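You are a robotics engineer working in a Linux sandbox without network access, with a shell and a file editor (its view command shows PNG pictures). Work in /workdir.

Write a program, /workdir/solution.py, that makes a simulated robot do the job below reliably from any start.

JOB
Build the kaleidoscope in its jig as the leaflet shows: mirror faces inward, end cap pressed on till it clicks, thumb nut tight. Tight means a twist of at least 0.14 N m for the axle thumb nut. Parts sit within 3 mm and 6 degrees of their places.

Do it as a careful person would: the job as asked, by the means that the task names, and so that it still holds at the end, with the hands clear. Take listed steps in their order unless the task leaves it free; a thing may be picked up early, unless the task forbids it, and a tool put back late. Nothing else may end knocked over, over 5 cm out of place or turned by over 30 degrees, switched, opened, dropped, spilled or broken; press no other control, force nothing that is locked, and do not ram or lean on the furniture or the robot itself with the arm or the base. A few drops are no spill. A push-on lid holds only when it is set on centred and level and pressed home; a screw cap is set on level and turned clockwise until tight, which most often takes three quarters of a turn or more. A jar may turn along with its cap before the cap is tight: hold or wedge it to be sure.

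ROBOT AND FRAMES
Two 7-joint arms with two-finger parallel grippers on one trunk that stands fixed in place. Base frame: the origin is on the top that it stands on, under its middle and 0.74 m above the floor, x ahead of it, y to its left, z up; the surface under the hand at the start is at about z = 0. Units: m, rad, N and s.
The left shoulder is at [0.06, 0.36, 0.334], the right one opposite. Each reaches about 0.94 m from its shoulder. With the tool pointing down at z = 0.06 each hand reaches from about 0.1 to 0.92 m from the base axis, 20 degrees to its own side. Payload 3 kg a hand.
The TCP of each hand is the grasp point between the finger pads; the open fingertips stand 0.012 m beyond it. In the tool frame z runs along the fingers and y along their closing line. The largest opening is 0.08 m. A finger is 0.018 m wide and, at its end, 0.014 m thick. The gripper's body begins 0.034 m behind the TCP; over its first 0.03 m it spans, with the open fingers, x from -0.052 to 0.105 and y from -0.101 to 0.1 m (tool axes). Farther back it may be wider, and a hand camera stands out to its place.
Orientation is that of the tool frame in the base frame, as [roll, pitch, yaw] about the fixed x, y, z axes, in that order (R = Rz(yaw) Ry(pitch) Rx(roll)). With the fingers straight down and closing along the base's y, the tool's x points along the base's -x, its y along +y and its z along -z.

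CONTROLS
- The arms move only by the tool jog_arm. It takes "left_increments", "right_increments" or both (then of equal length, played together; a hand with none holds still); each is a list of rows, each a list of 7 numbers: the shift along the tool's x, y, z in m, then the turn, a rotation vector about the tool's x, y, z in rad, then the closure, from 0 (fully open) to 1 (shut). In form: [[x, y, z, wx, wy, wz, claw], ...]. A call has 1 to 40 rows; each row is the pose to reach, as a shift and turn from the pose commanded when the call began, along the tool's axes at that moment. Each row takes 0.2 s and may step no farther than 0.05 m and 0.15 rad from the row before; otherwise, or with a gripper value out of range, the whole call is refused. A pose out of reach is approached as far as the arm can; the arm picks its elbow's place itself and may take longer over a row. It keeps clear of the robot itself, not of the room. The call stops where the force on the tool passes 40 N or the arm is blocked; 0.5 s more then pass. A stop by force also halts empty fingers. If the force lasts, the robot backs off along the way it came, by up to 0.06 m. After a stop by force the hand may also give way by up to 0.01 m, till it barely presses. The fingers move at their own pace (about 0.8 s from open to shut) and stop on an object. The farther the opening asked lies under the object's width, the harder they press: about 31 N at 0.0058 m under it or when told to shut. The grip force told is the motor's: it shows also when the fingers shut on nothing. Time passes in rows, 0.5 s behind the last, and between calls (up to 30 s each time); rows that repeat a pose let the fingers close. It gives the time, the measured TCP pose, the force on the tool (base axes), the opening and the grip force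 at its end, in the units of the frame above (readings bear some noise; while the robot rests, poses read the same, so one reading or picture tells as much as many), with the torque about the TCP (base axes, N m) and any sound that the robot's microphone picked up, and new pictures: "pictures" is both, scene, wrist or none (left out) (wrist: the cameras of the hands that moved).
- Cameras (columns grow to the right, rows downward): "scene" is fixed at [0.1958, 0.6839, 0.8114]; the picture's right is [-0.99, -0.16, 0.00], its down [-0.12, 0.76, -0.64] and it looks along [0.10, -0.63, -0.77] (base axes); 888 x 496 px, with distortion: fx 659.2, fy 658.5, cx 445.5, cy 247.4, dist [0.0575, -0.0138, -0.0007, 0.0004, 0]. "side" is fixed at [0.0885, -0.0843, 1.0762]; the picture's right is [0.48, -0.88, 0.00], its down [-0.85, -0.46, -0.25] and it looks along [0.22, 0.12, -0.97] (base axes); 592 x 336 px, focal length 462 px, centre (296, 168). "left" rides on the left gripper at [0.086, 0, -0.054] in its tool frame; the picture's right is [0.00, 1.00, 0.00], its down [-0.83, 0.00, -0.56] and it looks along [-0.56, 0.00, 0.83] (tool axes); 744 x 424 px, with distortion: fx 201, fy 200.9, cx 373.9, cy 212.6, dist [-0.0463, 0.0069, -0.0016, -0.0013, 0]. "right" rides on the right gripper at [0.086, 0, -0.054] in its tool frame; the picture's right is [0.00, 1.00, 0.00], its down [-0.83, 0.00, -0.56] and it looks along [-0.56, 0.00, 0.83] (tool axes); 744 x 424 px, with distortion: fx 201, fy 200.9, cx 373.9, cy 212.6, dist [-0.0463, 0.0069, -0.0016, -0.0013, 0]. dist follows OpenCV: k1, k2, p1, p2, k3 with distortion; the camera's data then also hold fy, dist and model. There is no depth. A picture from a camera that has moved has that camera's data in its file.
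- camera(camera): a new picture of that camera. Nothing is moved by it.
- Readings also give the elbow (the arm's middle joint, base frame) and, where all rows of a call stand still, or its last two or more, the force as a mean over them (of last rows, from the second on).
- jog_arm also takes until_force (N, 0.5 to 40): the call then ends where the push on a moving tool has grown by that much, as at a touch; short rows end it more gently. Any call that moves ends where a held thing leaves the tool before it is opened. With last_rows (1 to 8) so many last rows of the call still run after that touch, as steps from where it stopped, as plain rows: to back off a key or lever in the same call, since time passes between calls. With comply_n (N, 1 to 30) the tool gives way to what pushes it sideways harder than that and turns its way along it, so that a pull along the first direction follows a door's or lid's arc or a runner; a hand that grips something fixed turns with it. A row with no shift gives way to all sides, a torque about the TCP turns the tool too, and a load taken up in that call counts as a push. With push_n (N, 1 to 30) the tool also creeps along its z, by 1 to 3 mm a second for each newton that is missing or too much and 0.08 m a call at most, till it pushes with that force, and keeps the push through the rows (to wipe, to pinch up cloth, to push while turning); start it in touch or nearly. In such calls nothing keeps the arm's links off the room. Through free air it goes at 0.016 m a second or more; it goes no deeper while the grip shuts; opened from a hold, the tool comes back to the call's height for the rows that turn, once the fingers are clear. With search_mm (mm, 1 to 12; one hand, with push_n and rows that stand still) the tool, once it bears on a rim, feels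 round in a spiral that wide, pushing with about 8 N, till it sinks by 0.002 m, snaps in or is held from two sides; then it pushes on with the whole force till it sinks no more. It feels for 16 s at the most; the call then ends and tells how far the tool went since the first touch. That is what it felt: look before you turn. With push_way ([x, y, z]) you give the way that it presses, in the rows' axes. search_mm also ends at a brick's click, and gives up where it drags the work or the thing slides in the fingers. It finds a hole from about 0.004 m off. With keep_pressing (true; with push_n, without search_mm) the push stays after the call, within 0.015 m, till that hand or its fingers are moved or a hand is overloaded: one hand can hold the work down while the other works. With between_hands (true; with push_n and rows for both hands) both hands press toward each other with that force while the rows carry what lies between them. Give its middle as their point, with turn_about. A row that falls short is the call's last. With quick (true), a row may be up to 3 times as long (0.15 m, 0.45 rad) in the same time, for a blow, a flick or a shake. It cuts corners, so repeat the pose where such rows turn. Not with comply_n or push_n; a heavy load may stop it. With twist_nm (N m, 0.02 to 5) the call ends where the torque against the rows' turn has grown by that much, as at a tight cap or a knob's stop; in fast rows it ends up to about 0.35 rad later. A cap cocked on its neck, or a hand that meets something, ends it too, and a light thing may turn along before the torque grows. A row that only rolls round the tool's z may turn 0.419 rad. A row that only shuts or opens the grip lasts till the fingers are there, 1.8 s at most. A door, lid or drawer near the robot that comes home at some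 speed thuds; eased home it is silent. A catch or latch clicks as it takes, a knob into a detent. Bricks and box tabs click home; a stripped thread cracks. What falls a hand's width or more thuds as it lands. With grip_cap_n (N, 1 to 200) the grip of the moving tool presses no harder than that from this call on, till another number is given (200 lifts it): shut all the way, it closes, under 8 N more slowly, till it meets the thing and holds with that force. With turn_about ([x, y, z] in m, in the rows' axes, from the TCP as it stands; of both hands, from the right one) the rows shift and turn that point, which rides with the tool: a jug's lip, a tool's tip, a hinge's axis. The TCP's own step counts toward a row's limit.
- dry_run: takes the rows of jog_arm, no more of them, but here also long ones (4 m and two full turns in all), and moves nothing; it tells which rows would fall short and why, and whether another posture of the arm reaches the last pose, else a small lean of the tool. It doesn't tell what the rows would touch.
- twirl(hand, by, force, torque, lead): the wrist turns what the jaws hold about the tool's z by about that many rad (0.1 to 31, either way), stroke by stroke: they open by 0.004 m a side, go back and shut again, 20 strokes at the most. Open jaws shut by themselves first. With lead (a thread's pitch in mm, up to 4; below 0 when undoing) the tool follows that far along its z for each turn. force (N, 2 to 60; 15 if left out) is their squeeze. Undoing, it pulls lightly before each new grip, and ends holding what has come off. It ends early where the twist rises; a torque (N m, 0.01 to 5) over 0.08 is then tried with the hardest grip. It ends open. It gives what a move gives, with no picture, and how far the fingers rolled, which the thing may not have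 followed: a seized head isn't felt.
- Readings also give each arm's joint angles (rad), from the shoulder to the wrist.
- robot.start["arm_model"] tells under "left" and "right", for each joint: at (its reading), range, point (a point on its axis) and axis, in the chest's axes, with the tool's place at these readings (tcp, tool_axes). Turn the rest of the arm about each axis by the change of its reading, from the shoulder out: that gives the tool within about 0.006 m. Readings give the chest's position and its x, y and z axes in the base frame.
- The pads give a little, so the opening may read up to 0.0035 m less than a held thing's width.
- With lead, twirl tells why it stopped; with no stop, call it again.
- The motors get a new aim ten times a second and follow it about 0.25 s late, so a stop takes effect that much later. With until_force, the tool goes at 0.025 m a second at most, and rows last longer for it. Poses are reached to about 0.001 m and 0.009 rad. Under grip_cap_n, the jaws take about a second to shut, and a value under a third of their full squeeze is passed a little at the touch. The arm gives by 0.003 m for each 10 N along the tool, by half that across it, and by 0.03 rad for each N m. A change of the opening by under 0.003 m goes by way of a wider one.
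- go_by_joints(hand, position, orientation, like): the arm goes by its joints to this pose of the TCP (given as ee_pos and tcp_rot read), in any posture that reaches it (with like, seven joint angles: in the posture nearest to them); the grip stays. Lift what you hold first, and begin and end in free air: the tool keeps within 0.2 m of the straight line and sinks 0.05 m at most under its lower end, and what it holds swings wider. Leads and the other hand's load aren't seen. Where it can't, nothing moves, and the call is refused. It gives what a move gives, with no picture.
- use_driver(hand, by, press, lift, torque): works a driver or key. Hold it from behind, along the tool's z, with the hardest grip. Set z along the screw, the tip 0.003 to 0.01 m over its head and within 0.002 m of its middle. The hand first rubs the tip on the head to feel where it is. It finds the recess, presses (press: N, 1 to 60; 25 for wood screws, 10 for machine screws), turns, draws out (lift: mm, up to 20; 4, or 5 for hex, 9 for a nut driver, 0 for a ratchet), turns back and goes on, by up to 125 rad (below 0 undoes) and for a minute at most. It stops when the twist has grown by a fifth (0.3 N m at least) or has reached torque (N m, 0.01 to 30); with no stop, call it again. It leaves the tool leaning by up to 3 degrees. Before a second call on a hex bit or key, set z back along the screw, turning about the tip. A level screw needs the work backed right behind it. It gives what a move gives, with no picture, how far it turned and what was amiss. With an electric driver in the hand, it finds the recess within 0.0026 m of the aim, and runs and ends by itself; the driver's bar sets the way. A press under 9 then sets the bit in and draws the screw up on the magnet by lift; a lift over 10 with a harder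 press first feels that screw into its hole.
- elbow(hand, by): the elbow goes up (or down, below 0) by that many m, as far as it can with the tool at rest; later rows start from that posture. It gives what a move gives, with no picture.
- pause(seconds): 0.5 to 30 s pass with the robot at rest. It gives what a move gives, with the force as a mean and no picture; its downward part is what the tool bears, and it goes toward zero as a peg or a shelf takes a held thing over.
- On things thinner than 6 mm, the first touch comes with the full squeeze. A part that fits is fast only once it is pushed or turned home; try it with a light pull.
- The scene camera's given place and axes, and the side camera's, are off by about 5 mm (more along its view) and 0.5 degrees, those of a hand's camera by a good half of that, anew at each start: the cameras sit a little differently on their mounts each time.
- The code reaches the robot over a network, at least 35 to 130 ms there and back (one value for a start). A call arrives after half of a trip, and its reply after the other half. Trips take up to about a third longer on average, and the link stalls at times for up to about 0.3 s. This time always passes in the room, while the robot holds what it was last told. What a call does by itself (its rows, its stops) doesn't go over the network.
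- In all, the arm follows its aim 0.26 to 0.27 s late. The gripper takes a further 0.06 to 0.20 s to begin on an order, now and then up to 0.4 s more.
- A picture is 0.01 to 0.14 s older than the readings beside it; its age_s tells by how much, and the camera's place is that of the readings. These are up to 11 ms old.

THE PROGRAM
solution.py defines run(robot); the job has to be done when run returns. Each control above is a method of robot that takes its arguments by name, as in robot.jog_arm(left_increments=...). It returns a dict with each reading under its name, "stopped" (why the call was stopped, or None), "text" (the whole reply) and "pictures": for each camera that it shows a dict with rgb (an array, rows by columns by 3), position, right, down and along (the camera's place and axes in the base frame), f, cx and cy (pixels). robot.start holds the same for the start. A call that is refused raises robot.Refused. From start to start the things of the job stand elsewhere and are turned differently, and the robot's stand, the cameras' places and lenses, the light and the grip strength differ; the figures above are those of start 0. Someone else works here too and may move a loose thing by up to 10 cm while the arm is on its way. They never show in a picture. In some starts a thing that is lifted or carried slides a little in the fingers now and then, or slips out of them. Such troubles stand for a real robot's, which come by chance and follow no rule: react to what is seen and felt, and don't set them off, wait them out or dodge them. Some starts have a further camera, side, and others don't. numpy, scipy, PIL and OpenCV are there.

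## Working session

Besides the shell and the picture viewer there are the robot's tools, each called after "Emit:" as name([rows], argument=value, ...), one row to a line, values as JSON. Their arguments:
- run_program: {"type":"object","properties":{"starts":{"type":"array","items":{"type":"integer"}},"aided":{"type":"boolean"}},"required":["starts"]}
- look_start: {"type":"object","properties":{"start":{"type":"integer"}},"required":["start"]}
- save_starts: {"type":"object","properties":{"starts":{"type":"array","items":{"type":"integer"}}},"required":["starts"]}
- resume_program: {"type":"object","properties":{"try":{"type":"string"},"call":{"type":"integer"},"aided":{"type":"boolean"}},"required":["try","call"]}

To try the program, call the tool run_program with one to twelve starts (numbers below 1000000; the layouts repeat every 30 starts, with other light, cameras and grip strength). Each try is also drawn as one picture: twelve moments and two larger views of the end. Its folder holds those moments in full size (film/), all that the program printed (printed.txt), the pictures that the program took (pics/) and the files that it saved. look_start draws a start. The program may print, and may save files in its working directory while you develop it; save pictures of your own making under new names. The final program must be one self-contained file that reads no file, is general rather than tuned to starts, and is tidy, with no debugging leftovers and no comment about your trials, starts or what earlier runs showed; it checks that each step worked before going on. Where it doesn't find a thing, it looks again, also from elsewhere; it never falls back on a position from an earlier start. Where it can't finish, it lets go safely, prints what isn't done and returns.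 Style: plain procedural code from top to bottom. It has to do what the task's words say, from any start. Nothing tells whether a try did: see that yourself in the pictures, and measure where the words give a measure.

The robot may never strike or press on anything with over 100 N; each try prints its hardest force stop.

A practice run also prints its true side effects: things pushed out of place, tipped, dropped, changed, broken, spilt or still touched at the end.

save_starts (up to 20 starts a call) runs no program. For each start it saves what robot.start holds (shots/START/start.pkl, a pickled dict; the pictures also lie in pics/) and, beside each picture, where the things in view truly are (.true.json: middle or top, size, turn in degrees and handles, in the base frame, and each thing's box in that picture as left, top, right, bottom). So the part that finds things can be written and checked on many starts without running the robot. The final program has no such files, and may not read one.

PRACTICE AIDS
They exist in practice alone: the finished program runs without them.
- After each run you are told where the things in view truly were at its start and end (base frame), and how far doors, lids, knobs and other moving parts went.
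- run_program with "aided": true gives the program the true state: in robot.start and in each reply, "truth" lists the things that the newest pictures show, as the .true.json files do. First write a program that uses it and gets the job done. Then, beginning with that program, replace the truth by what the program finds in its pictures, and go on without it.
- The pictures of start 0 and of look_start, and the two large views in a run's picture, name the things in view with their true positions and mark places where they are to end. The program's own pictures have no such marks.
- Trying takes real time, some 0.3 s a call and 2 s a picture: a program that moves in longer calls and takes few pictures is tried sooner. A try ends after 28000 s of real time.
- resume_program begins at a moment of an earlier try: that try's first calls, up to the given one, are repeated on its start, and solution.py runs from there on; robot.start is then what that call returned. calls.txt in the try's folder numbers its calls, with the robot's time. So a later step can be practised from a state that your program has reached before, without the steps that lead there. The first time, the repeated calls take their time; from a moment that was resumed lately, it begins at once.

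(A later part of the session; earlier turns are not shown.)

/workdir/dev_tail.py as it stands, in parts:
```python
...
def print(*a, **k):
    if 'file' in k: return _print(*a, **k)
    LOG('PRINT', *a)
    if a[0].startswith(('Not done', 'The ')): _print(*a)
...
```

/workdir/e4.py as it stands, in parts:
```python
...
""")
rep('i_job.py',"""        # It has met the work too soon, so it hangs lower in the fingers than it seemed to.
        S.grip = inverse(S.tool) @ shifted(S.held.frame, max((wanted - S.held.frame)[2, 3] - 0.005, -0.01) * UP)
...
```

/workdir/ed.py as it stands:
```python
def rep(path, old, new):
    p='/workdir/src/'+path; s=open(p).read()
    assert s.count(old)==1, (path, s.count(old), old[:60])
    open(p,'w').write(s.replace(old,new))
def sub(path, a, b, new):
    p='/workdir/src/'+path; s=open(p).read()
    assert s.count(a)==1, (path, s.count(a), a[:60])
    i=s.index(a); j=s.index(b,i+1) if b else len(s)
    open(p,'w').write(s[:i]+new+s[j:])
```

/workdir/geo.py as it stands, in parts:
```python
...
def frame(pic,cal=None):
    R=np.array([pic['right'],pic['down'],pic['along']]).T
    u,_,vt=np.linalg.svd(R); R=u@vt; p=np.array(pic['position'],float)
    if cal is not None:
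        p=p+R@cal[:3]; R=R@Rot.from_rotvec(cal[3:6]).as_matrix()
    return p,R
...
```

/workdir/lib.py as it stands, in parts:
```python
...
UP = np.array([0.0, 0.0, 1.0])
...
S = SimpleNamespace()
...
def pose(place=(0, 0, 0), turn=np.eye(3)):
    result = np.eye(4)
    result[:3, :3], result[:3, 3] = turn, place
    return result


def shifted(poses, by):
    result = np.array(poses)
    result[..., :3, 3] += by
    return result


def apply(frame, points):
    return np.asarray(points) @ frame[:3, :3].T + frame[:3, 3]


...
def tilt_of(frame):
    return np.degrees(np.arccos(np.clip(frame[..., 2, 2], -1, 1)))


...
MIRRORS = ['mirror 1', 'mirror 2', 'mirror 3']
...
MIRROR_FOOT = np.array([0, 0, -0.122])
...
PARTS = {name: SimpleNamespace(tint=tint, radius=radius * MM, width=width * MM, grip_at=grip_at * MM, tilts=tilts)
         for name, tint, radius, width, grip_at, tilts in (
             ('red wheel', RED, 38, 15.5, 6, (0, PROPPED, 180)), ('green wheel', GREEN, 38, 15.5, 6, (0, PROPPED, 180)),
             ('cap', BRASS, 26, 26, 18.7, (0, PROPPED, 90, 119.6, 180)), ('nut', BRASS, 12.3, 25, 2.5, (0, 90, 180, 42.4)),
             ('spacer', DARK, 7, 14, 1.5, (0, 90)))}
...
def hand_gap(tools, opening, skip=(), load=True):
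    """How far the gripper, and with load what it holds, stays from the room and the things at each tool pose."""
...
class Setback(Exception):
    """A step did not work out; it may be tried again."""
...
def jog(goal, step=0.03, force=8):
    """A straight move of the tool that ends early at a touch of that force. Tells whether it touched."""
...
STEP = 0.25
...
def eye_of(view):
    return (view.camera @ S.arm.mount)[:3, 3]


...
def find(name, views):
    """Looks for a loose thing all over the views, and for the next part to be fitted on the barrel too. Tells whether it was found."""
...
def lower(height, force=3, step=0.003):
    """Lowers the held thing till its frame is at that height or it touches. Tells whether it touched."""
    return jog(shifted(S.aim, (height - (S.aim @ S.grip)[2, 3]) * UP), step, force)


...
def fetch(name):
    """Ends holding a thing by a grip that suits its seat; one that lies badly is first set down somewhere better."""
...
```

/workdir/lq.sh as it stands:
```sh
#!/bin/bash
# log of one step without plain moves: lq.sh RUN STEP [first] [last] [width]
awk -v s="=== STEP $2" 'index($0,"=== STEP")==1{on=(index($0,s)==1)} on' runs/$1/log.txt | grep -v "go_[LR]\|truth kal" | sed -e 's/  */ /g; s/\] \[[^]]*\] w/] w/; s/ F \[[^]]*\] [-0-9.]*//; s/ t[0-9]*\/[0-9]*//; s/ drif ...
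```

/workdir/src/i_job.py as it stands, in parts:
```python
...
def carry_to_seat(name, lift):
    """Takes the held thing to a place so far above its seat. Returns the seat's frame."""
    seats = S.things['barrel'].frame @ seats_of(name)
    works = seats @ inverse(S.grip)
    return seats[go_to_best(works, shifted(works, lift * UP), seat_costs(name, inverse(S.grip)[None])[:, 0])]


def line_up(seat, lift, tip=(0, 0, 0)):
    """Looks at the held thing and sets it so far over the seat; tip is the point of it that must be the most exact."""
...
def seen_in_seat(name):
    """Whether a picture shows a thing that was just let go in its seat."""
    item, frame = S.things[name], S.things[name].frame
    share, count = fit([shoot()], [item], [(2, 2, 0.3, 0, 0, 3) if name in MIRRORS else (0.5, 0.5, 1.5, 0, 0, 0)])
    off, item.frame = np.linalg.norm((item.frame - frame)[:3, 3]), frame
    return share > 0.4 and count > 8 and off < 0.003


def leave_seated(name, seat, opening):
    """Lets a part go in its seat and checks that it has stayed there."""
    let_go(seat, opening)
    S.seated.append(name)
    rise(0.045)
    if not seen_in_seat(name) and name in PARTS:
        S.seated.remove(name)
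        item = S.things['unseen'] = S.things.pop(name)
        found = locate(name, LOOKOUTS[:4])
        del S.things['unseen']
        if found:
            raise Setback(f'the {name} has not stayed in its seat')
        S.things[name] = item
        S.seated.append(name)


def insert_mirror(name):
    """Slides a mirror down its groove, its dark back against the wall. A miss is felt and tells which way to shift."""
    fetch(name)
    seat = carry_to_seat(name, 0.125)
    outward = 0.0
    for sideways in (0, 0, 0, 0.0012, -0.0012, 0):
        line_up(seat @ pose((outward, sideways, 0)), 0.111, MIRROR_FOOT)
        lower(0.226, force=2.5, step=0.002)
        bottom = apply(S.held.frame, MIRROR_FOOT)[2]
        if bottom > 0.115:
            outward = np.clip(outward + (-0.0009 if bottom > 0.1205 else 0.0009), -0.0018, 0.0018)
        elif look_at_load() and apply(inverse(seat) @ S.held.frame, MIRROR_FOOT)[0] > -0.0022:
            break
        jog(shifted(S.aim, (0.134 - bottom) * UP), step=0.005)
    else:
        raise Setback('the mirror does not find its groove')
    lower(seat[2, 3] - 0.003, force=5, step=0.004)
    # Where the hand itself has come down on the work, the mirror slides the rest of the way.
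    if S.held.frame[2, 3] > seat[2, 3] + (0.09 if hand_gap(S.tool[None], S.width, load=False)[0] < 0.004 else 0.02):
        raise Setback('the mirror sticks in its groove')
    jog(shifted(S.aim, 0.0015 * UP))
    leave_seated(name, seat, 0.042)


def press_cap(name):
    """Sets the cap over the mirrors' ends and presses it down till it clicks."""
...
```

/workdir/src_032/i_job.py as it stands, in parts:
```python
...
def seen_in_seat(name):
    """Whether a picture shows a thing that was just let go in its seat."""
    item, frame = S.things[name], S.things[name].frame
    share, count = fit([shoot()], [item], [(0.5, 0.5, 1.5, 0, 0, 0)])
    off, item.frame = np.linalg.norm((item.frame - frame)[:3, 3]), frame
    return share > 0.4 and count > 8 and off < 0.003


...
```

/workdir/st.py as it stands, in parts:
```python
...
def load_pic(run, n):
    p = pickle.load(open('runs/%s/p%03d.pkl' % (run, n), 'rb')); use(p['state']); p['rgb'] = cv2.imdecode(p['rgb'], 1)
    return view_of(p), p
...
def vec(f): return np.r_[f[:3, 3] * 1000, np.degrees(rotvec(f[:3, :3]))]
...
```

```bash
cd /workdir; cat t5.py; cat st.py | head -60; ./lq.sh 051_start200 "mirror 3" 1 60 2>/dev/null | head -5; ls runs | tail -30; ./lq.sh 050_start107 "mirror 3" 1 60
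```

```text
import re,glob,numpy as np
for f in sorted(glob.glob('runs/0[345]*/log.txt')):
    txt=open(f).read()
    if 'line_up 0.111' not in txt: continue
    out=[]
    for sec in txt.split('=== STEP ')[1:]:
        if not sec.startswith('mirror'): continue
        o=[]
        for m in re.finditer(r"jog[RL] t\S+ \[([^\]]*)\] \[[^\]]*\] w[\d.]+ F \[([^\]]*)\] \S+ \{'until_force': 5\}([^\n]*)",sec):
            F=np.array([float(x) for x in m.group(2).split(',')])
            o.append('%.0f%s(%.0f,%.0f)'%(float(m.group(1).split()[2]),'' if 'STOP' in m.group(3) else '!',np.hypot(*F[:2]),F[2]))
        s=re.findall(r'> seen_in_seat.*?fit \w*\s?mirror ([\d.]+) (\d+) moved \[([^\]]*)\]',sec,re.S)
        out.append(' '.join(o)+' '+' '.join('%s/%.1f'%(a,float(c.split()[0])) for a,b,c in s))
    print(f[5:-8].replace('_start',' '),' | '.join(out))
import pickle, numpy as np, cv2, importlib, sys
from lib import *
import lib
np.set_printoptions(precision=2, suppress=True, linewidth=220)
_start=[]
def use(st):
    vars(S).clear(); vars(S).update(st)
    if 'arms' not in st:
        start=pickle.load(open('/workdir/shots/0/start.pkl','rb')) if not _start else _start[0]
        _start[:]=[start]
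        S.arms={h:read_arm(start,h) for h in OTHER}; switch_arm('right'); S.arm.mount=st['mount']; S.arm.balance=st['balance']
        S.failures=Counter(); S.held_name=S.held and S.held.kind
    for it in [*S.things.values(), S.board] + ([S.held] if S.held else []): it.solids = SHAPES[it.kind]
def load_pic(run, n):
    p = pickle.load(open('runs/%s/p%03d.pkl' % (run, n), 'rb')); use(p['state']); p['rgb'] = cv2.imdecode(p['rgb'], 1)
    return view_of(p), p
def load_step(run, step):
    use(pickle.load(open('runs/%s/state_%s.pkl' % (run, step.replace(' ', '_')), 'rb'))[0])
def vec(f): return np.r_[f[:3, 3] * 1000, np.degrees(rotvec(f[:3, :3]))]
def overlay(view, items, scale=3, box=None):
    im = cv2.resize(np.clip(view.image, 0, 255).astype(np.uint8)[..., ::-1].copy(), None, fx=scale, fy=scale, interpolation=cv2.INTER_CUBIC)
    allp = []
    for it in items:
        p = edges_of(it, view)[0]
        if len(p):
            px = project(view, apply(it.frame, p)); allp.append(px)
            for x, y in px: cv2.circle(im, (int((x + .5) * scale), int((y + .5) * scale)), 1, (255, 0, 255), -1)
    if box is None and allp:
        a = np.concatenate(allp); lo = np.maximum(a.min(0) - 25, 0); hi = a.max(0) + 25; box = (*lo, *hi)
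    if box is not None:
        x0, y0, x1, y1 = [int(b * scale) for b in box]; im = im[y0:y1, x0:x1]
    return im
def montage(ims, path='v/a.png', h=420, width=1400):
    ims = [cv2.resize(i, (max(1, int(i.shape[1] * h / i.shape[0])), h), interpolation=cv2.INTER_AREA) for i in ims]
    rows, row = [], []
    for i in ims:
        i = i[:, :width]
        if sum(r.shape[1] for r in row) + i.shape[1] > width: rows.append(row); row = []
        row.append(i)
    rows.append(row)
    out = [np.pad(np.hstack(r), ((0, 0), (0, width - sum(i.shape[1] for i in r)), (0, 0))) for r in rows]
    cv2.imwrite(path, np.vstack(out))
def crop(view,point,half=.025,size=200):
    c=project(view,np.array([point]))[0]; r=half/np.linalg.norm(eye_of(view)-point)*view.focus[0]*1.1; s=size/2/r
    return cv2.warpAffine(np.clip(view.image,0,255).astype(np.uint8)[...,::-1].copy(),np.array([[s,0,size/2-s*c[0]],[0,s,size/2-s*c[1]]]),(size,size),flags=cv2.INTER_CUBIC)
def pics(key,cond,dist=(0,.16)):
    I=pickle.load(open('idx.pkl','rb')); out=[]
    for f,(T,h,pos) in I.items():
        for t in T or []:
            if key in t['name'] and cond(t,h) and dist[0]<np.linalg.norm(np.subtract(t['centre'],pos))<dist[1]: out.append((f[5:-9],int(f[-7:-4]),t))
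    return out
043_start2
043_start4
043_start5
043_start6
043_start7
043_start8
044_start15
044_start3
044_start33
044_start45
045_start15
046_start15
046_start45
047_start15
047_start45
048_start45
049_start45
050_start100
050_start101
050_start102
050_start103
050_start104
050_start106
050_start107
050_start108
050_start109
050_start110
050_start111
050_start112
051_start200
=== STEP mirror 3 after call 84
> pick mirror 3
 effort mirror 3 grips_for right 0.97
 85 jogR [363.7 -91.7 194. ] w44.1 
 90 PIC 18
 fit mirror 0.96 143 moved [-2.34 0.1 -0.08 0.1 -1.08 -4.11] at [348.09 179.94 138.12] 
 91 jogR [347.8 179.6 167.4] w44.1 u4 
 93 PIC 19
 fit mirror 0.97 187 moved [ 0.29 -0.23 -0.24 0.02 0.03 2.18] at [348.36 179.68 137.88] 
 94 jogR [348.4 179.6 138.7] w44.1 u4 
 95 jogR [348.5 179.6 138.8] w31.1 
 96 jogR [347.8 179.9 198.4] w31.1 u10 
> carry_to_seat mirror 3 0.125
> line_up 0.111
 102 PIC 20
 truth mirror strip [0.365, -0.071, 0.197] 30.0 1 [0.136, 0.258]
 fit mirror 0.65 271 moved [ 1.98 -0.65 0.36 -0.21 -0.63 0.51] at [363.93 -68.07 262.44] 
 fit mirror 0.69 278 moved [ 2.94 -0.4 -2.24 -0.36 -2.14 5.03] at [363.23 -67.37 259.83] 
 fit mirror 0.69 279 moved [ 3.25 -0.41 -2.16 -0.35 -2.06 5.43] at [363.09 -67.09 259.91] 
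 103 jogR [365.5 -71.2 248.9] w31.1 u3 
 106 jogR [365.2 -72.7 245.7] w31.1 u2.5 STOP : touch
 107 jogR [364.4 -72.7 255.9] w31.1 u8 
> line_up 0.111
 109 PIC 21
 truth mirror strip [0.365, -0.074, 0.19] 30.0 1 [0.129, 0.251]
 fit mirror 0.65 270 moved [-0.75 0.25 0.12 -0.39 -3.38 -0.3 ] at [364.1 -71.64 255.35] 
 fit mirror 0.74 271 moved [-0.78 0.21 -3.17 -0.38 -2.22 0.35] at [364.14 -71.65 252.06] 
 fit mirror 0.74 271 moved [-0.87 0.21 -3.2 -0.38 -2.27 0.46] at [364.19 -71.72 252.03] 
 110 jogR [364. -70.7 251.3] w31.1 u3 
 112 jogR [365.9 -71.3 245.6] w31.1 u2.5 STOP : touch
 113 jogR [365.9 -71.9 260.1] w31.1 u8 
> line_up 0.111
 115 PIC 22
 truth mirror strip [0.366, -0.074, 0.194] 30.0 1 [0.133, 0.255]
 fit mirror 0.72 270 moved [-1.98 0.49 -0.15 -0.3 -5.27 0.35] at [366.28 -73.06 256.17] 
 fit mirror 0.72 265 moved [-2.82 0.55 -0.38 -0.36 -5.56 1.1 ] at [366.64 -73.82 255.95] 
 fit mirror 0.74 267 moved [-1.83 0.81 -0.2 -0.86 -5.72 10.61] at [365.93 -73.09 256.13] 
 117 jogR [363.6 -69. 251.3] w31.1 u3 
 121 jogR [364.5 -68.2 245.4] w31.1 u2.5 STOP : touch
 122 jogR [364.3 -68.8 260.7] w31.1 u8 
> line_up 0.111
 124 PIC 23
 truth mirror strip [0.366, -0.073, 0.195] 29.0 2 [0.134, 0.256]
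 fit mirror 0.74 264 moved [-2.08 0.22 -0.25 -0.29 -3.98 0.38] at [365.67 -72.19 256.54] 
 fit mirror 0.76 264 moved [-2.26 0.19 -0.07 -0.23 -5.65 -1.23] at [365.79 -72.32 256.71] 
 fit mirror 0.79 266 moved [-0.54 0.53 0.07 -0.83 -5.47 10.94] at [364.63 -71. 256.86] 
 126 jogR [362.9 -66.9 251.7] w31.1 u3 
 129 jogR [363. -66.9 247.7] w31.1 u2.5 STOP : touch
 130 jogR [363.3 -68.4 260.8] w31.1 u8 
> line_up 0.111
 132 PIC 24
 truth mirror strip [0.364, -0.075, 0.195] 18.0 4 [0.134, 0.257]
 fit mirror 0.85 273 moved [ 1.93 -0.75 -0.17 1.68 2.18 0.88] at [362.91 -68.81 257. ] 
 fit mirror 0.86 260 moved [-0.33 -0.56 -0.48 1.77 4.39 -7.82] at [363.86 -70.87 256.69] 
 fit mirror 0.84 288 moved [ 4.36 -1.04 -0.25 2.08 3.21 6.41] at [361.94 -66.57 256.92] 
 134 jogR [365.6 -69.3 251.8] w31.1 u3 
 138 jogR [366.1 -68.8 248.3] w31.1 u2.5 STOP : touch
 139 jogR [365.9 -69.3 259.6] w31.1 u8 
> line_up 0.111
 141 PIC 25
```

```bash
cd /workdir; cat > g1.py <<'E'
from st import *
import re,glob
for f in sorted(glob.glob('runs/050*/log.txt')+glob.glob('runs/040*/log.txt')):
    txt=open(f).read(); run=f.split('/')[1]; out=[]
    for sec in txt.split('=== STEP ')[1:]:
        if not sec.startswith('mirror'): continue
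        for m in re.finditer(r"jog[RL] t\S+ \[([^\]]*)\] \[[^\]]*\] w[\d.]+ F \[([^\]]*)\] \S+ \{'until_force': 5\}([^\n]*)",sec):
            n=int(re.findall(r'PIC (\d+)',sec[:m.start()])[-1])
            try: v,p=load_pic(run,n)
            except Exception as e: continue
            if not S.held: continue
            pos=np.array(m.group(1).split(),float)/1000
            T=S.tool.copy(); T[:3,3]=pos
            out.append('m%s z%.0f top%.0f lean%.0f gap%.1f'%(sec[7],pos[2]*1000,(T@S.grip)[2,3]*1000,180-tilt_of(T),hand_gap(T[None],S.width,load=False)[0]*1000))
    print(run,' | '.join(out))
E
python g1.py
```

```text
040_start33 m1 z138 top137 lean30 gap2.6 | m2 z148 top148 lean20 gap-0.1 | m3 z148 top148 lean20 gap-0.4
040_start41 m1 z139 top137 lean30 gap2.8 | m2 z148 top148 lean21 gap0.1 | m3 z147 top147 lean21 gap-0.4
040_start45 m1 z138 top137 lean25 gap2.6 | m2 z148 top147 lean20 gap-0.3 | m3 z148 top146 lean21 gap-0.4
040_start48 m1 z137 top137 lean30 gap1.6 | m2 z148 top148 lean20 gap-0.4 | m3 z148 top148 lean21 gap-0.4
040_start56 m1 z137 top137 lean30 gap1.5 | m2 z149 top150 lean21 gap-0.2 | m3 z149 top149 lean21 gap-0.4
040_start58 m1 z138 top137 lean30 gap2.4 | m2 z148 top147 lean21 gap-0.5 | m3 z149 top149 lean20 gap-0.2
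040_start60 m1 z138 top137 lean30 gap2.6 | m2 z148 top147 lean21 gap-0.3 | m3 z148 top148 lean20 gap-0.2
040_start62 m1 z138 top137 lean29 gap2.7 | m2 z148 top144 lean20 gap-0.4 | m3 z148 top146 lean19 gap-0.2
040_start66 m1 z138 top136 lean30 gap2.2 | m2 z148 top148 lean20 gap-0.1 | m3 z148 top148 lean21 gap-0.7
040_start69 m1 z138 top137 lean30 gap2.1 | m2 z148 top148 lean20 gap-0.6 | m3 z149 top148 lean20 gap-0.2
040_start70 m1 z138 top137 lean30 gap2.4 | m2 z148 top142 lean19 gap0.1 | m3 z148 top148 lean25 gap-0.1
040_start72 m1 z138 top137 lean30 gap2.2 | m2 z148 top146 lean21 gap-0.1 | m3 z148 top147 lean21 gap-0.4
050_start100 m1 z140 top138 lean31 gap3.9 | m2 z148 top148 lean20 gap-0.1 | m3 z148 top147 lean20 gap-0.3
050_start101 m1 z139 top137 lean30 gap3.1 | m2 z149 top148 lean20 gap-0.0 | m3 z148 top146 lean21 gap-0.7
050_start102 m1 z137 top137 lean30 gap1.7 | m2 z147 top146 lean21 gap-0.3 | m3 z148 top147 lean21 gap-0.1
050_start103 m1 z138 top137 lean29 gap2.5 | m2 z148 top147 lean22 gap0.0 | m3 z148 top148 lean20 gap-0.7
050_start104 m1 z138 top136 lean29 gap2.4 | m2 z148 top144 lean20 gap-0.2 | m3 z129 top142 lean47 gap1.5
050_start106 m1 z137 top137 lean30 gap1.4 | m2 z148 top147 lean17 gap-1.5 | m3 z149 top149 lean20 gap-0.2
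050_start107 m1 z138 top137 lean30 gap2.0 | m2 z148 top147 lean21 gap-0.5 | m3 z158 top154 lean30 gap0.4
050_start108 m1 z137 top137 lean30 gap0.8 | m2 z148 top147 lean20 gap-0.6 | m3 z148 top147 lean21 gap-0.3
050_start109 m1 z138 top137 lean30 gap2.1 | m2 z148 top147 lean20 gap0.2 | m3 z148 top148 lean21 gap-0.6
050_start110 m1 z138 top137 lean30 gap1.8 | m2 z148 top143 lean22 gap-0.3 | m3 z148 top143 lean18 gap-1.1
050_start111 m1 z141 top139 lean30 gap4.3 | m2 z149 top148 lean19 gap-0.1 | m3 z132 top137 lean41 gap0.7
050_start112 m1 z138 top137 lean30 gap2.4 | m2 z148 top148 lean20 gap-0.1 | m3 z149 top149 lean20 gap-0.4
```

```bash
cd /workdir; cat > e_tmp.py <<'E'
from ed import *
sub('i_job.py', "        lower(0.226, force=2.5, step=0.002)", "    else:\n        raise Setback('the mirror does not find", """        lower(0.226, force=2.5, step=0.002)
        bottom = apply(S.held.frame, MIRROR_FOOT)[2]
        if bottom < 0.115:
            break
        outward = np.clip(outward + (-0.0009 if bottom > 0.1205 else 0.0009), -0.0018, 0.0018)
        jog(shifted(S.aim, (0.134 - bottom) * UP), step=0.005)
""")
rep('i_job.py', "< 0.004 else 0.02):", "< 0.004 else 0.01):")
E
cat ed.py; python e_tmp.py; grep -n "def insert_mirror" -A24 src/i_job.py
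```

```text
def rep(path, old, new):
    p='/workdir/src/'+path; s=open(p).read()
    assert s.count(old)==1, (path, s.count(old), old[:60])
    open(p,'w').write(s.replace(old,new))
def sub(path, a, b, new):
    p='/workdir/src/'+path; s=open(p).read()
    assert s.count(a)==1, (path, s.count(a), a[:60])
    i=s.index(a); j=s.index(b,i+1) if b else len(s)
    open(p,'w').write(s[:i]+new+s[j:])
59:def insert_mirror(name):
60-    """Slides a mirror down its groove, its dark back against the wall. A miss is felt and tells which way to shift."""
61-    fetch(name)
62-    seat = carry_to_seat(name, 0.125)
63-    outward = 0.0
64-    for sideways in (0, 0, 0, 0.0012, -0.0012, 0):
65-        line_up(seat @ pose((outward, sideways, 0)), 0.111, MIRROR_FOOT)
66-        lower(0.226, force=2.5, step=0.002)
67-        bottom = apply(S.held.frame, MIRROR_FOOT)[2]
68-        if bottom < 0.115:
69-            break
70-        outward = np.clip(outward + (-0.0009 if bottom > 0.1205 else 0.0009), -0.0018, 0.0018)
71-        jog(shifted(S.aim, (0.134 - bottom) * UP), step=0.005)
72-    else:
73-        raise Setback('the mirror does not find its groove')
74-    lower(seat[2, 3] - 0.003, force=5, step=0.004)
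75-    # Where the hand itself has come down on the work, the mirror slides the rest of the way.
76-    if S.held.frame[2, 3] > seat[2, 3] + (0.09 if hand_gap(S.tool[None], S.width, load=False)[0] < 0.004 else 0.01):
77-        raise Setback('the mirror sticks in its groove')
78-    jog(shifted(S.aim, 0.0015 * UP))
79-    leave_seated(name, seat, 0.042)
80-
81-
82-def press_cap(name):
83-    """Sets the cap over the mirrors' ends and presses it down till it clicks."""
```

```bash
cd /workdir; cat > e_tmp.py <<'E'
from ed import *
sub('i_job.py', "def insert_mirror(name):", "def press_cap(name):", '''def slide_down_groove(seat):
    """Takes the held mirror down its groove. A miss is felt and tells which way to shift."""
    outward = 0.0
    for sideways in (0, 0, 0, 0.0012, -0.0012, 0):
        line_up(seat @ pose((outward, sideways, 0)), 0.111, MIRROR_FOOT)
        lower(0.226, force=2.5, step=0.002)
        bottom = apply(S.held.frame, MIRROR_FOOT)[2]
        if bottom < 0.115:
            break
        outward = np.clip(outward + (-0.0009 if bottom > 0.1205 else 0.0009), -0.0018, 0.0018)
        jog(shifted(S.aim, (0.134 - bottom) * UP), step=0.005)
    else:
        raise Setback('the mirror does not find its groove')
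    lower(seat[2, 3] - 0.003, force=5, step=0.004)
    # Where the hand itself has come down on the work, the mirror slides the rest of the way.
    if S.held.frame[2, 3] > seat[2, 3] + (0.09 if hand_gap(S.tool[None], S.width, load=False)[0] < 0.004 else 0.01):
        raise Setback('the mirror sticks in its groove')
    jog(shifted(S.aim, 0.0015 * UP))


def insert_mirror(name):
    """Puts a mirror into the barrel, its dark back against the wall."""
    fetch(name)
    mirror, seat = S.held, carry_to_seat(name, 0.125)
    try:
        slide_down_groove(seat)
    except Setback:
        if S.held or apply(mirror.frame, MIRROR_FOOT)[2] > 0.112:
            raise
        # It has slipped from the fingers in its groove, which takes it home all the same.
        S.held, S.held_name = mirror, name
    leave_seated(name, seat, 0.042)


''')
E
python e_tmp.py; ./build.sh; cat > g2.py <<'E'
from st import *
import glob,random,time,lib
random.seed(1)
fs=sorted(glob.glob('runs/050*/p*.pkl')+glob.glob('runs/040*/p*.pkl')); random.shuffle(fs)
n=0;t0=time.time();Q=[]
for f in fs:
    run=f.split('/')[1]; k=int(f[-7:-4])
    try: v,p=load_pic(run,k)
    except Exception: continue
    if S.held or 'mirror 3' not in S.seated or eye_of(v)[2]<0.28: continue
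    S.seated=[m for m in S.seated if m!='mirror 3']; S.things['unseen']=S.things.pop('mirror 3')
    r=find('mirror 3',[v]); Q.append(S.dbg2[0])
    if r: print(run,k,S.dbg2,vec(S.things['mirror 3'].frame))
    n+=1
    if time.time()-t0>200: break
print(n,np.sort(Q)[-10:])
E
python g2.py
```

```text
040_start60 41 (np.float64(0.8016499207281601), 0) [493.6  123.34  21.69  71.26 -61.39  63.67]
050_start100 123 (np.float64(0.6900314642471302), 0) [310.28  93.43  33.36  19.38 -78.89  33.5 ]
050_start100 178 (np.float64(0.7336534635940184), 0) [ 304.13  155.52   13.    112.57   26.45 -112.57]
040_start41 40 (np.float64(0.80357772317756), 0) [493.94 -50.61  17.62  71.08 -72.53  68.78]
236 [0.54 0.56 0.57 0.59 0.59 0.63 0.69 0.73 0.8  0.8 ]
```

```bash
cd /workdir; cat > e_tmp.py <<'E'
from ed import *
rep('i_job.py', "[(2, 2, 0.3, 0, 0, 3) if name in MIRRORS else (0.5, 0.5, 1.5, 0, 0, 0)]", "[(0.5, 0.5, 1.5, 0, 0, 0)]")
rep('i_job.py', "shows a thing that was just let go", "shows a part that was just let go")
rep('i_job.py', "    if not seen_in_seat(name) and name in PARTS:", "    if name in PARTS and not seen_in_seat(name):")
rep('i_job.py', '"""Lets a part go in its seat and checks that it has stayed there."""', '"""Lets a thing go in its seat and checks that it has stayed there; a mirror cannot leave its groove."""')
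E
python e_tmp.py; ./build.sh; cat dev.json; cp -r src src_0930
```

```text
{}
```

Emit:
run_program(starts=[121,122,123,124,125,126,127,128,129,130,131,132], aided=true)

```text
start 121: the program ran to its end; ended at 729 s after 330 calls; force stops 0; side effects: none; picture: runs/052_start121/film.png
truly, at the start (base frame, m): mirror strip middle [0.349, 0.05, 0.077], turned -90.0 degrees; mirror strip middle [0.349, 0.115, 0.077], turned -90.0 degrees; mirror strip middle [0.349, 0.18, 0.077], turned -90.0 degrees; red colour wheel middle [0.492, -0.363, 0.019], turned -83.0 degrees; green colour wheel middle [0.254, -0.079, 0.019], turned 43.0 degrees; black spacer middle [0.317, -0.21, 0.017], turned -14.0 degrees; brass end cap middle [0.453, -0.023, 0.024], turned 16.0 degrees; axle thumb nut middle [0.248, -0.371, 0.019], turned -89.0 degrees; kaleidoscope leaflet middle [0.657, -0.103, 0.133], turned -89.0 degrees; kaleidoscope barrel middle [0.367, -0.08, 0.106], turned -90.0 degrees; kaleidoscope work board middle [0.37, -0.08, 0.021], turned -90.0 degrees
truly, at the end (base frame, m): mirror strip middle [0.382, -0.08, 0.076], turned -91.0 degrees; mirror strip middle [0.364, -0.09, 0.076], turned 149.0 degrees; mirror strip middle [0.364, -0.07, 0.076], turned 29.0 degrees; red colour wheel middle [0.393, -0.081, 0.158], turned -91.0 degrees; green colour wheel middle [0.393, -0.08, 0.182], turned -91.0 degrees; brass end cap middle [0.374, -0.073, 0.134], turned 149.0 degrees; axle thumb nut middle [0.393, -0.08, 0.197], turned -105.0 degrees
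The kaleidoscope is built.

start 122: the program ran to its end; ended at 773 s after 361 calls; force stops 0; side effects: none; picture: runs/052_start122/film.png
truly, at the start (base frame, m): mirror strip middle [0.349, 0.1, 0.077], turned -90.0 degrees; mirror strip middle [0.349, 0.165, 0.077], turned -90.0 degrees; mirror strip middle [0.349, 0.23, 0.077], turned -90.0 degrees; red colour wheel middle [0.264, -0.315, 0.019], turned 144.0 degrees; green colour wheel middle [0.383, -0.214, 0.019], turned 86.0 degrees; black spacer middle [0.312, -0.09, 0.017], turned 32.0 degrees; brass end cap middle [0.241, 0.111, 0.024], turned -140.0 degrees; axle thumb nut middle [0.429, -0.005, 0.019], turned 150.0 degrees; kaleidoscope leaflet middle [0.669, -0.036, 0.133], turned -89.0 degrees; kaleidoscope barrel middle [0.367, -0.03, 0.106], turned -90.0 degrees; kaleidoscope work board middle [0.37, -0.03, 0.021], turned -90.0 degrees
truly, at the end (base frame, m): mirror strip middle [0.381, -0.03, 0.076], turned -91.0 degrees; mirror strip middle [0.364, -0.04, 0.076], turned 149.0 degrees; mirror strip middle [0.364, -0.02, 0.076], turned 29.0 degrees; red colour wheel middle [0.392, -0.03, 0.158], turned -90.0 degrees; green colour wheel middle [0.393, -0.031, 0.182], turned -92.0 degrees; black spacer middle [0.393, -0.031, 0.17], turned 12.0 degrees; brass end cap middle [0.361, -0.03, 0.134], turned -92.0 degrees; axle thumb nut middle [0.393, -0.03, 0.197], turned -161.0 degrees
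The kaleidoscope is built.

start 123: the program ran to its end; ended at 872 s after 428 calls; force stops 0; side effects: none; picture: runs/052_start123/film.png
truly, at the start (base frame, m): mirror strip middle [0.349, 0.0, 0.077], turned -90.0 degrees; mirror strip middle [0.349, 0.065, 0.077], turned -90.0 degrees; mirror strip middle [0.349, 0.13, 0.077], turned -90.0 degrees; red colour wheel middle [0.29, -0.325, 0.019], turned 88.0 degrees; green colour wheel middle [0.258, -0.043, 0.019], turned -96.0 degrees; black spacer middle [0.191, -0.334, 0.005], turned 74.0 degrees; brass end cap middle [0.507, -0.166, 0.024], turned 43.0 degrees; axle thumb nut middle [0.484, -0.252, 0.019], turned 160.0 degrees; kaleidoscope leaflet middle [0.673, -0.111, 0.133], turned -87.0 degrees; kaleidoscope barrel middle [0.367, -0.13, 0.106], turned -90.0 degrees
truly, at the end (base frame, m): mirror strip middle [0.382, -0.131, 0.076], turned -91.0 degrees; mirror strip middle [0.364, -0.141, 0.076], turned 149.0 degrees; mirror strip middle [0.364, -0.12, 0.076], turned 29.0 degrees; red colour wheel middle [0.393, -0.13, 0.158], turned -90.0 degrees; green colour wheel middle [0.393, -0.13, 0.182], turned -89.0 degrees; black spacer middle [0.393, -0.13, 0.17], turned 144.0 degrees; brass end cap middle [0.362, -0.13, 0.134], turned -88.0 degrees; axle thumb nut middle [0.393, -0.13, 0.197], turned -136.0 degrees
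The kaleidoscope is built.

start 124: the program ran to its end; ended at 852 s after 405 calls; force stops 0; side effects: none; picture: runs/052_start124/film.png
truly, at the start (base frame, m): mirror strip middle [0.349, 0.15, 0.077], turned -90.0 degrees; mirror strip middle [0.349, 0.215, 0.077], turned -90.0 degrees; mirror strip middle [0.349, 0.28, 0.077], turned -90.0 degrees; red colour wheel middle [0.282, -0.135, 0.019], turned 48.0 degrees; green colour wheel middle [0.489, -0.104, 0.019], turned 147.0 degrees; black spacer middle [0.447, -0.317, 0.017], turned 10.0 degrees; brass end cap middle [0.415, 0.197, 0.024], turned -63.0 degrees; axle thumb nut middle [0.451, -0.017, 0.019], turned 89.0 degrees; kaleidoscope leaflet middle [0.677, 0.002, 0.133], turned -93.0 degrees; kaleidoscope barrel middle [0.367, 0.02, 0.106], turned -90.0 degrees; kaleidoscope work board middle [0.37, 0.02, 0.021], turned -90.0 degrees
truly, at the end (base frame, m): mirror strip middle [0.382, 0.02, 0.076], turned -91.0 degrees; mirror strip middle [0.363, 0.01, 0.076], turned 149.0 degrees; mirror strip middle [0.364, 0.03, 0.076], turned 29.0 degrees; red colour wheel middle [0.393, 0.02, 0.158], turned -91.0 degrees; green colour wheel middle [0.393, 0.02, 0.182], turned -90.0 degrees; brass end cap middle [0.362, 0.02, 0.134], turned -91.0 degrees; axle thumb nut middle [0.393, 0.02, 0.197], turned 105.0 degrees
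The kaleidoscope is built.

start 125: the program ran to its end; ended at 734 s after 342 calls; force stops 0; side effects: none; picture: runs/052_start125/film.png
truly, at the start (base frame, m): mirror strip middle [0.299, 0.0, 0.077], turned -90.0 degrees; mirror strip middle [0.299, 0.065, 0.077], turned -90.0 degrees; mirror strip middle [0.299, 0.13, 0.077], turned -90.0 degrees; red colour wheel middle [0.194, -0.255, 0.019], turned 160.0 degrees; green colour wheel middle [0.152, -0.136, 0.018], turned 89.0 degrees; black spacer middle [0.23, -0.476, 0.017], turned -115.0 degrees; brass end cap middle [0.237, 0.026, 0.024], turned -54.0 degrees; axle thumb nut middle [0.447, -0.379, 0.019], turned 4.0 degrees; kaleidoscope leaflet middle [0.61, -0.057, 0.133], turned -88.0 degrees; kaleidoscope barrel middle [0.317, -0.13, 0.106], turned -90.0 degrees; kaleidoscope work board middle [0.32, -0.13, 0.021], turned -90.0 degrees
truly, at the end (base frame, m): mirror strip middle [0.332, -0.131, 0.076], turned -91.0 degrees; mirror strip middle [0.313, -0.14, 0.076], turned 149.0 degrees; mirror strip middle [0.314, -0.119, 0.076], turned 29.0 degrees; red colour wheel middle [0.343, -0.13, 0.158], turned -90.0 degrees; green colour wheel middle [0.343, -0.13, 0.182], turned -88.0 degrees; brass end cap middle [0.324, -0.123, 0.134], turned 149.0 degrees; axle thumb nut middle [0.343, -0.13, 0.197], turned 65.0 degrees
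The kaleidoscope is built.

start 126: the program ran to its end; ended at 716 s after 361 calls; force stops 0; side effects: none; picture: runs/052_start126/film.png
truly, at the start (base frame, m): mirror strip middle [0.349, 0.05, 0.077], turned -90.0 degrees; mirror strip middle [0.349, 0.115, 0.077], turned -90.0 degrees; mirror strip middle [0.349, 0.18, 0.077], turned -90.0 degrees; red colour wheel middle [0.198, -0.24, 0.017], turned 26.0 degrees; green colour wheel middle [0.499, -0.193, 0.019], turned 32.0 degrees; black spacer middle [0.306, -0.135, 0.017], turned -2.0 degrees; brass end cap middle [0.434, -0.411, 0.024], turned 85.0 degrees; axle thumb nut middle [0.252, -0.352, 0.019], turned 65.0 degrees; kaleidoscope leaflet middle [0.673, -0.016, 0.133], turned -90.0 degrees; kaleidoscope barrel middle [0.367, -0.08, 0.106], turned -90.0 degrees; kaleidoscope work board middle [0.37, -0.08, 0.021], turned -90.0 degrees
truly, at the end (base frame, m): mirror strip middle [0.382, -0.081, 0.076], turned -91.0 degrees; mirror strip middle [0.364, -0.09, 0.076], turned 149.0 degrees; mirror strip middle [0.364, -0.07, 0.076], turned 29.0 degrees; red colour wheel middle [0.393, -0.08, 0.158], turned -88.0 degrees; green colour wheel middle [0.393, -0.08, 0.182], turned -91.0 degrees; black spacer middle [0.393, -0.08, 0.17], turned -24.0 degrees; brass end cap middle [0.362, -0.08, 0.134], turned -91.0 degrees; axle thumb nut middle [0.393, -0.08, 0.197], turned 178.0 degrees
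The kaleidoscope is built.

start 127: the program ran to its end; ended at 755 s after 372 calls; force stops 0; side effects: none; picture: runs/052_start127/film.png
truly, at the start (base frame, m): mirror strip middle [0.349, 0.0, 0.077], turned -90.0 degrees; mirror strip middle [0.349, 0.065, 0.077], turned -90.0 degrees; mirror strip middle [0.349, 0.13, 0.077], turned -90.0 degrees; red colour wheel middle [0.42, -0.318, 0.019], turned 59.0 degrees; green colour wheel middle [0.258, -0.329, 0.019], turned 122.0 degrees; black spacer middle [0.217, -0.035, 0.017], turned -25.0 degrees; brass end cap middle [0.257, -0.205, 0.024], turned -6.0 degrees; axle thumb nut middle [0.27, -0.475, 0.019], turned 88.0 degrees; kaleidoscope leaflet middle [0.689, -0.215, 0.133], turned -90.0 degrees; kaleidoscope barrel middle [0.367, -0.13, 0.106], turned -90.0 degrees; kaleidoscope work board middle [0.37, -0.13, 0.021], turned -90.0 degrees
truly, at the end (base frame, m): mirror strip middle [0.382, -0.129, 0.076], turned -90.0 degrees; mirror strip middle [0.363, -0.14, 0.076], turned 149.0 degrees; mirror strip middle [0.363, -0.12, 0.076], turned 30.0 degrees; red colour wheel middle [0.392, -0.13, 0.158], turned -88.0 degrees; green colour wheel middle [0.392, -0.13, 0.182], turned -90.0 degrees; brass end cap middle [0.374, -0.137, 0.134], turned 30.0 degrees; axle thumb nut middle [0.393, -0.13, 0.197], turned -173.0 degrees
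The kaleidoscope is built.

start 128: the program ran to its end; ended at 762 s after 362 calls; force stops 0; side effects: none; picture: runs/052_start128/film.png
truly, at the start (base frame, m): mirror strip middle [0.349, 0.05, 0.077], turned -90.0 degrees; mirror strip middle [0.349, 0.115, 0.077], turned -90.0 degrees; mirror strip middle [0.349, 0.18, 0.077], turned -90.0 degrees; red colour wheel middle [0.293, -0.438, 0.019], turned -140.0 degrees; green colour wheel middle [0.257, -0.181, 0.019], turned -60.0 degrees; black spacer middle [0.45, -0.14, 0.017], turned -162.0 degrees; brass end cap middle [0.301, 0.003, 0.024], turned -165.0 degrees; axle thumb nut middle [0.418, -0.396, 0.019], turned 81.0 degrees; kaleidoscope leaflet middle [0.657, -0.081, 0.133], turned -88.0 degrees; kaleidoscope barrel middle [0.367, -0.08, 0.106], turned -90.0 degrees
truly, at the end (base frame, m): mirror strip middle [0.381, -0.08, 0.076], turned -90.0 degrees; mirror strip middle [0.363, -0.09, 0.076], turned 150.0 degrees; mirror strip middle [0.363, -0.07, 0.076], turned 30.0 degrees; red colour wheel middle [0.392, -0.08, 0.158], turned -91.0 degrees; green colour wheel middle [0.392, -0.08, 0.182], turned -90.0 degrees; brass end cap middle [0.361, -0.08, 0.134], turned -91.0 degrees; axle thumb nut middle [0.392, -0.08, 0.197], turned 61.0 degrees
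The kaleidoscope is built.

start 129: the program ran to its end; ended at 879 s after 428 calls; force stops 0; side effects: none; picture: runs/052_start129/film.png
truly, at the start (base frame, m): mirror strip middle [0.349, 0.05, 0.077], turned -90.0 degrees; mirror strip middle [0.349, 0.115, 0.077], turned -90.0 degrees; mirror strip middle [0.349, 0.18, 0.077], turned -90.0 degrees; red colour wheel middle [0.191, -0.139, 0.016], turned -162.0 degrees; green colour wheel middle [0.346, -0.359, 0.019], turned 43.0 degrees; black spacer middle [0.32, -0.459, 0.006], turned -17.0 degrees; brass end cap middle [0.463, -0.391, 0.024], turned -124.0 degrees; axle thumb nut middle [0.231, -0.396, 0.019], turned -9.0 degrees; kaleidoscope barrel middle [0.367, -0.08, 0.106], turned -90.0 degrees; kaleidoscope leaflet middle [0.661, -0.155, 0.133], turned -89.0 degrees; kaleidoscope work board middle [0.37, -0.08, 0.021], turned -90.0 degrees
truly, at the end (base frame, m): mirror strip middle [0.381, -0.08, 0.076], turned -90.0 degrees; mirror strip middle [0.363, -0.091, 0.076], turned 150.0 degrees; mirror strip middle [0.363, -0.069, 0.076], turned 30.0 degrees; red colour wheel middle [0.392, -0.08, 0.158], turned -91.0 degrees; green colour wheel middle [0.392, -0.08, 0.182], turned -89.0 degrees; black spacer middle [0.392, -0.08, 0.17], turned 111.0 degrees; brass end cap middle [0.374, -0.087, 0.134], turned 29.0 degrees; axle thumb nut middle [0.393, -0.08, 0.197], turned 86.0 degrees
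The kaleidoscope is built.

start 130: the program ran to its end; ended at 709 s after 325 calls; force stops 0; side effects: none; picture: runs/052_start130/film.png
truly, at the start (base frame, m): mirror strip middle [0.299, 0.15, 0.077], turned -90.0 degrees; mirror strip middle [0.299, 0.215, 0.077], turned -90.0 degrees; mirror strip middle [0.299, 0.28, 0.077], turned -90.0 degrees; red colour wheel middle [0.422, 0.063, 0.019], turned 92.0 degrees; green colour wheel middle [0.394, -0.104, 0.019], turned -172.0 degrees; brass end cap middle [0.213, 0.093, 0.024], turned -21.0 degrees; axle thumb nut middle [0.214, 0.023, 0.019], turned 74.0 degrees; kaleidoscope leaflet middle [0.607, 0.098, 0.133], turned -91.0 degrees; kaleidoscope barrel middle [0.317, 0.02, 0.106], turned -90.0 degrees; kaleidoscope work board middle [0.32, 0.02, 0.021], turned -90.0 degrees
truly, at the end (base frame, m): mirror strip middle [0.332, 0.02, 0.076], turned -90.0 degrees; mirror strip middle [0.313, 0.01, 0.076], turned 150.0 degrees; mirror strip middle [0.313, 0.03, 0.076], turned 30.0 degrees; red colour wheel middle [0.343, 0.02, 0.158], turned -87.0 degrees; green colour wheel middle [0.343, 0.02, 0.182], turned -89.0 degrees; brass end cap middle [0.312, 0.02, 0.134], turned -86.0 degrees; axle thumb nut middle [0.343, 0.02, 0.197], turned 57.0 degrees
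The kaleidoscope is built.

start 131: the program ran to its end; ended at 837 s after 390 calls; force stops 0; side effects: none; picture: runs/052_start131/film.png
truly, at the start (base frame, m): mirror strip middle [0.299, 0.2, 0.077], turned -90.0 degrees; mirror strip middle [0.299, 0.265, 0.077], turned -90.0 degrees; mirror strip middle [0.299, 0.33, 0.077], turned -90.0 degrees; red colour wheel middle [0.149, -0.097, 0.017], turned -63.0 degrees; green colour wheel middle [0.229, -0.253, 0.019], turned 111.0 degrees; black spacer middle [0.433, 0.039, 0.017], turned -149.0 degrees; brass end cap middle [0.262, -0.076, 0.024], turned -56.0 degrees; axle thumb nut middle [0.162, -0.005, 0.019], turned 142.0 degrees; kaleidoscope leaflet middle [0.62, 0.008, 0.133], turned -92.0 degrees; kaleidoscope barrel middle [0.317, 0.07, 0.106], turned -90.0 degrees
truly, at the end (base frame, m): mirror strip middle [0.332, 0.07, 0.076], turned -90.0 degrees; mirror strip middle [0.314, 0.06, 0.076], turned 150.0 degrees; mirror strip middle [0.313, 0.08, 0.076], turned 30.0 degrees; red colour wheel middle [0.342, 0.07, 0.158], turned -95.0 degrees; green colour wheel middle [0.342, 0.07, 0.182], turned -90.0 degrees; brass end cap middle [0.323, 0.063, 0.134], turned 29.0 degrees; axle thumb nut middle [0.342, 0.07, 0.197], turned -155.0 degrees
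The kaleidoscope is built.

start 132: the program ran to its end; ended at 804 s after 374 calls; force stops 0; side effects: none; picture: runs/052_start132/film.png
truly, at the start (base frame, m): mirror strip middle [0.349, 0.05, 0.077], turned -90.0 degrees; mirror strip middle [0.349, 0.115, 0.077], turned -90.0 degrees; mirror strip middle [0.349, 0.18, 0.077], turned -90.0 degrees; red colour wheel middle [0.466, -0.027, 0.019], turned 164.0 degrees; green colour wheel middle [0.264, 0.003, 0.019], turned 68.0 degrees; black spacer middle [0.425, -0.144, 0.017], turned -130.0 degrees; brass end cap middle [0.411, 0.099, 0.024], turned 65.0 degrees; axle thumb nut middle [0.214, -0.154, 0.019], turned 178.0 degrees; kaleidoscope leaflet middle [0.662, 0.023, 0.133], turned -91.0 degrees; kaleidoscope barrel middle [0.367, -0.08, 0.106], turned -90.0 degrees
truly, at the end (base frame, m): mirror strip middle [0.382, -0.08, 0.076], turned -91.0 degrees; mirror strip middle [0.364, -0.09, 0.076], turned 149.0 degrees; mirror strip middle [0.364, -0.07, 0.076], turned 29.0 degrees; red colour wheel middle [0.393, -0.08, 0.158], turned -90.0 degrees; green colour wheel middle [0.393, -0.08, 0.182], turned -90.0 degrees; brass end cap middle [0.362, -0.079, 0.134], turned -98.0 degrees; axle thumb nut middle [0.393, -0.08, 0.197], turned -127.0 degrees
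The kaleidoscope is built.
```

```bash
cd /workdir; grep -H PRINT runs/052_*/log.txt | grep -v "is built" | cut -c10-150; echo; ./lq.sh 052_start132 "cap" 1 60 170
```

```text
start122/log.txt:PRINT cap: the cap does not lie as it did
start122/log.txt:PRINT cap: the cap does not lie as it did
start123/log.txt:PRINT cap: the part has slipped out of the fingers
start123/log.txt:PRINT cap: the part has slipped out of the fingers
start123/log.txt:PRINT spacer: the spacer does not lie as it did
start124/log.txt:PRINT room for the wheels: the nut does not lie as it did
start124/log.txt:PRINT red wheel: the red wheel does not lie as it did
start124/log.txt:PRINT green wheel: the part has slipped out of the fingers
start129/log.txt:PRINT spacer: the spacer does not lie as it did
start129/log.txt:PRINT spacer: the spacer does not lie as it did
start129/log.txt:PRINT spacer: the spacer does not lie as it did
start129/log.txt:PRINT spacer: the spacer does not lie as it did
start131/log.txt:PRINT cap: the cap does not lie as it did
start131/log.txt:PRINT cap: the part has slipped out of the fingers
start131/log.txt:PRINT green wheel: the part has slipped out of the fingers
start132/log.txt:PRINT spacer: the spacer does not lie as it did

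=== STEP cap after call 129
> pick cap
 effort cap grips_for right 1.44
 130 jogR [362.9 -70.7 196.1] w38.5 
 134 PIC 20
 fit cap 0.99 155 moved [-0.63 -0.14 0. 0. 0. -0.19] at [402.96 103.12 12. ] 
 137 PIC 21
 fit cap 1.00 310 moved [ 0.08 -0.06 0. 0. 0. -0.06] at [403.06 103.12 12. ] 
 best_pose 0.99 tilt 0
 139 jogR [403.6 101.7 73. ] w38.5 u4 
 141 PIC 22
 fit cap 0.99 183 moved [-0.11 -0.53 0. 0. 0. -0.03] at [403.27 102.63 12. ] 
 142 jogR [403.6 102.5 44.8] w38.5 u4 
 143 jogR [403.6 102.5 44.7] w24.7 
 144 jogR [403.6 101.5 103.7] w24.7 u10 
> carry_to_seat cap 0.09
> line_up 0.04
 150 PIC 23
 truth brass end cap [0.362, -0.079, 0.223] -94.0 1 [0.21, 0.235]
 fit cap 0.96 166 moved [ 0.39 -0.02 -0.86 -0.37 -0.9 -3.33] at [369.63 -80.08 210.94] 
 152 jogR [369.1 -79.3 195.2] w24.6 u3 
> line_up 0.02
 157 PIC 24
 truth brass end cap [0.362, -0.081, 0.174] -91.0 1 [0.161, 0.186]
 fit cap 0.96 156 moved [-0.04 -0.23 -0.38 0.33 0.15 -0.06] at [369.58 -80.2 161.36] 
 158 jogR [369.6 -80.1 175.6] w24.6 u3 
 159 jogR [369.6 -79.2 157.6] w24.6 u3 STOP : touch
 160 jogR [369.5 -79.2 156.2] w24.6 u14 STOP : touch
 161 jogR [369.5 -79. 156.2] w24.6 u20 {'heard': 'snap'} STOP : touch
 162 jogR [369.5 -79. 156.2] w35.6 
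 163 jogR [369.1 -77.6 200.9] w35.6 u12 
> seen_in_seat cap
 165 PIC 25
 fit cap 0.58 138 moved [ 0.01 -0.12 1.6 0. 0. -0. ] at [369.99 -79.87 123.6 ] 
```

```bash
cd /workdir; ./lq.sh 052_start131 "red wheel" 1 70 170; ls runs/052_start131 | grep -v "^p[0-9]"
```

```text
=== STEP red wheel after call 190
> pick red wheel
 effort red wheel grips_for right 1.76
 effort red wheel grips_for left 2.21
 191 jogR [319.1 70.2 199.6] w27.1 
 197 PIC 33
 fit red wheel 1.00 153 moved [ 1.33 -0.46 1.16 -0.73 -0.09 0.18] at [151.24 -97.27 12.69] 
 fit red wheel 1.00 153 moved [ 0.08 -0.05 0.14 -0.02 0.04 0.01] at [151.29 -97.27 12.86] 
 best_pose 0.94 tilt 17
 198 jogR [146. -96.9 58.2] w27.1 u4 
 200 PIC 34
 fit red wheel 0.98 152 moved [ 0.01 -0.23 -0.35 -0.21 0.39 0.11] at [151.5 -97.47 12.56] 
 201 jogR [145.9 -96.9 30. ] w27.1 u4 
 202 jogR [145.9 -96.9 30. ] w14.7 
 203 jogR [146.3 -97.3 89.4] w14.7 u10 
> carry_to_seat red wheel 0.075
 - REFUSED go_by_joints right [291.47 147.2 359.24] [ 0.18 -0.34 0.96 2.42 -1.18 0.35 -0.5 ] from [-0.49 -0.57 1.78 2.67 -2.37 -0.39 0.65] it found no way there; nothing 
> line_up 0.057
 213 PIC 35
 truth red colour wheel [0.342, 0.071, 0.231] -91.0 1 [0.224, 0.239]
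 fit red wheel 0.92 172 moved [-0.59 0.39 0. -0. -0. 0. ] at [342.16 70.41 225.68] 
 fit red wheel 0.96 172 moved [-0.56 0.48 0.1 0.91 -0.32 0. ] at [342.19 70.51 225.78] 
 fit red wheel 0.90 172 moved [-0.13 0.86 1.96 0.99 -3.07 0. ] at [342.63 70.88 224.14] 
 fit red wheel 0.81 166 moved [-2.47 1.21 2.98 0.29 -1.27 0. ] at [340.28 71.24 221.67] 
 fit red wheel 0.95 172 moved [-0.61 0.51 0.06 0.92 -0.31 0. ] at [342.15 70.54 225.74] 
 214 jogR [343.8 70.1 225.8] w14.7 u3 
 218 jogR [343.4 69.1 206.7] w14.7 u2.5 STOP : touch
 219 jogR [340.6 69.9 171.6] w14.3 {'push_n': 4, 'search_mm': 4} {'the right tool went since the first touch': [-0.003, 0.0005, 0.0011]} 
 220 jogR [340.4 69.8 171.5] w14.3 u2.5 STOP : touch
 221 jogR [339.6 69.7 171.7] w27.4 
 222 jogR [339.8 70.2 216. ] w27.4 u12 
> seen_in_seat red wheel
 224 PIC 36
 fit red wheel 0.99 150 moved [-0.22 -0.18 1.83 0. 0. -0. ] at [342.79 69.79 152.83] 
calls.txt
film
film.png
log.txt
pics
printed.txt
solution.py
state_cap.pkl
state_green_wheel.pkl
state_mirror_1.pkl
state_mirror_2.pkl
state_mirror_3.pkl
state_nut.pkl
state_red_wheel.pkl
state_room_for_the_wheels.pkl
state_spacer.pkl
state_survey.pkl
```

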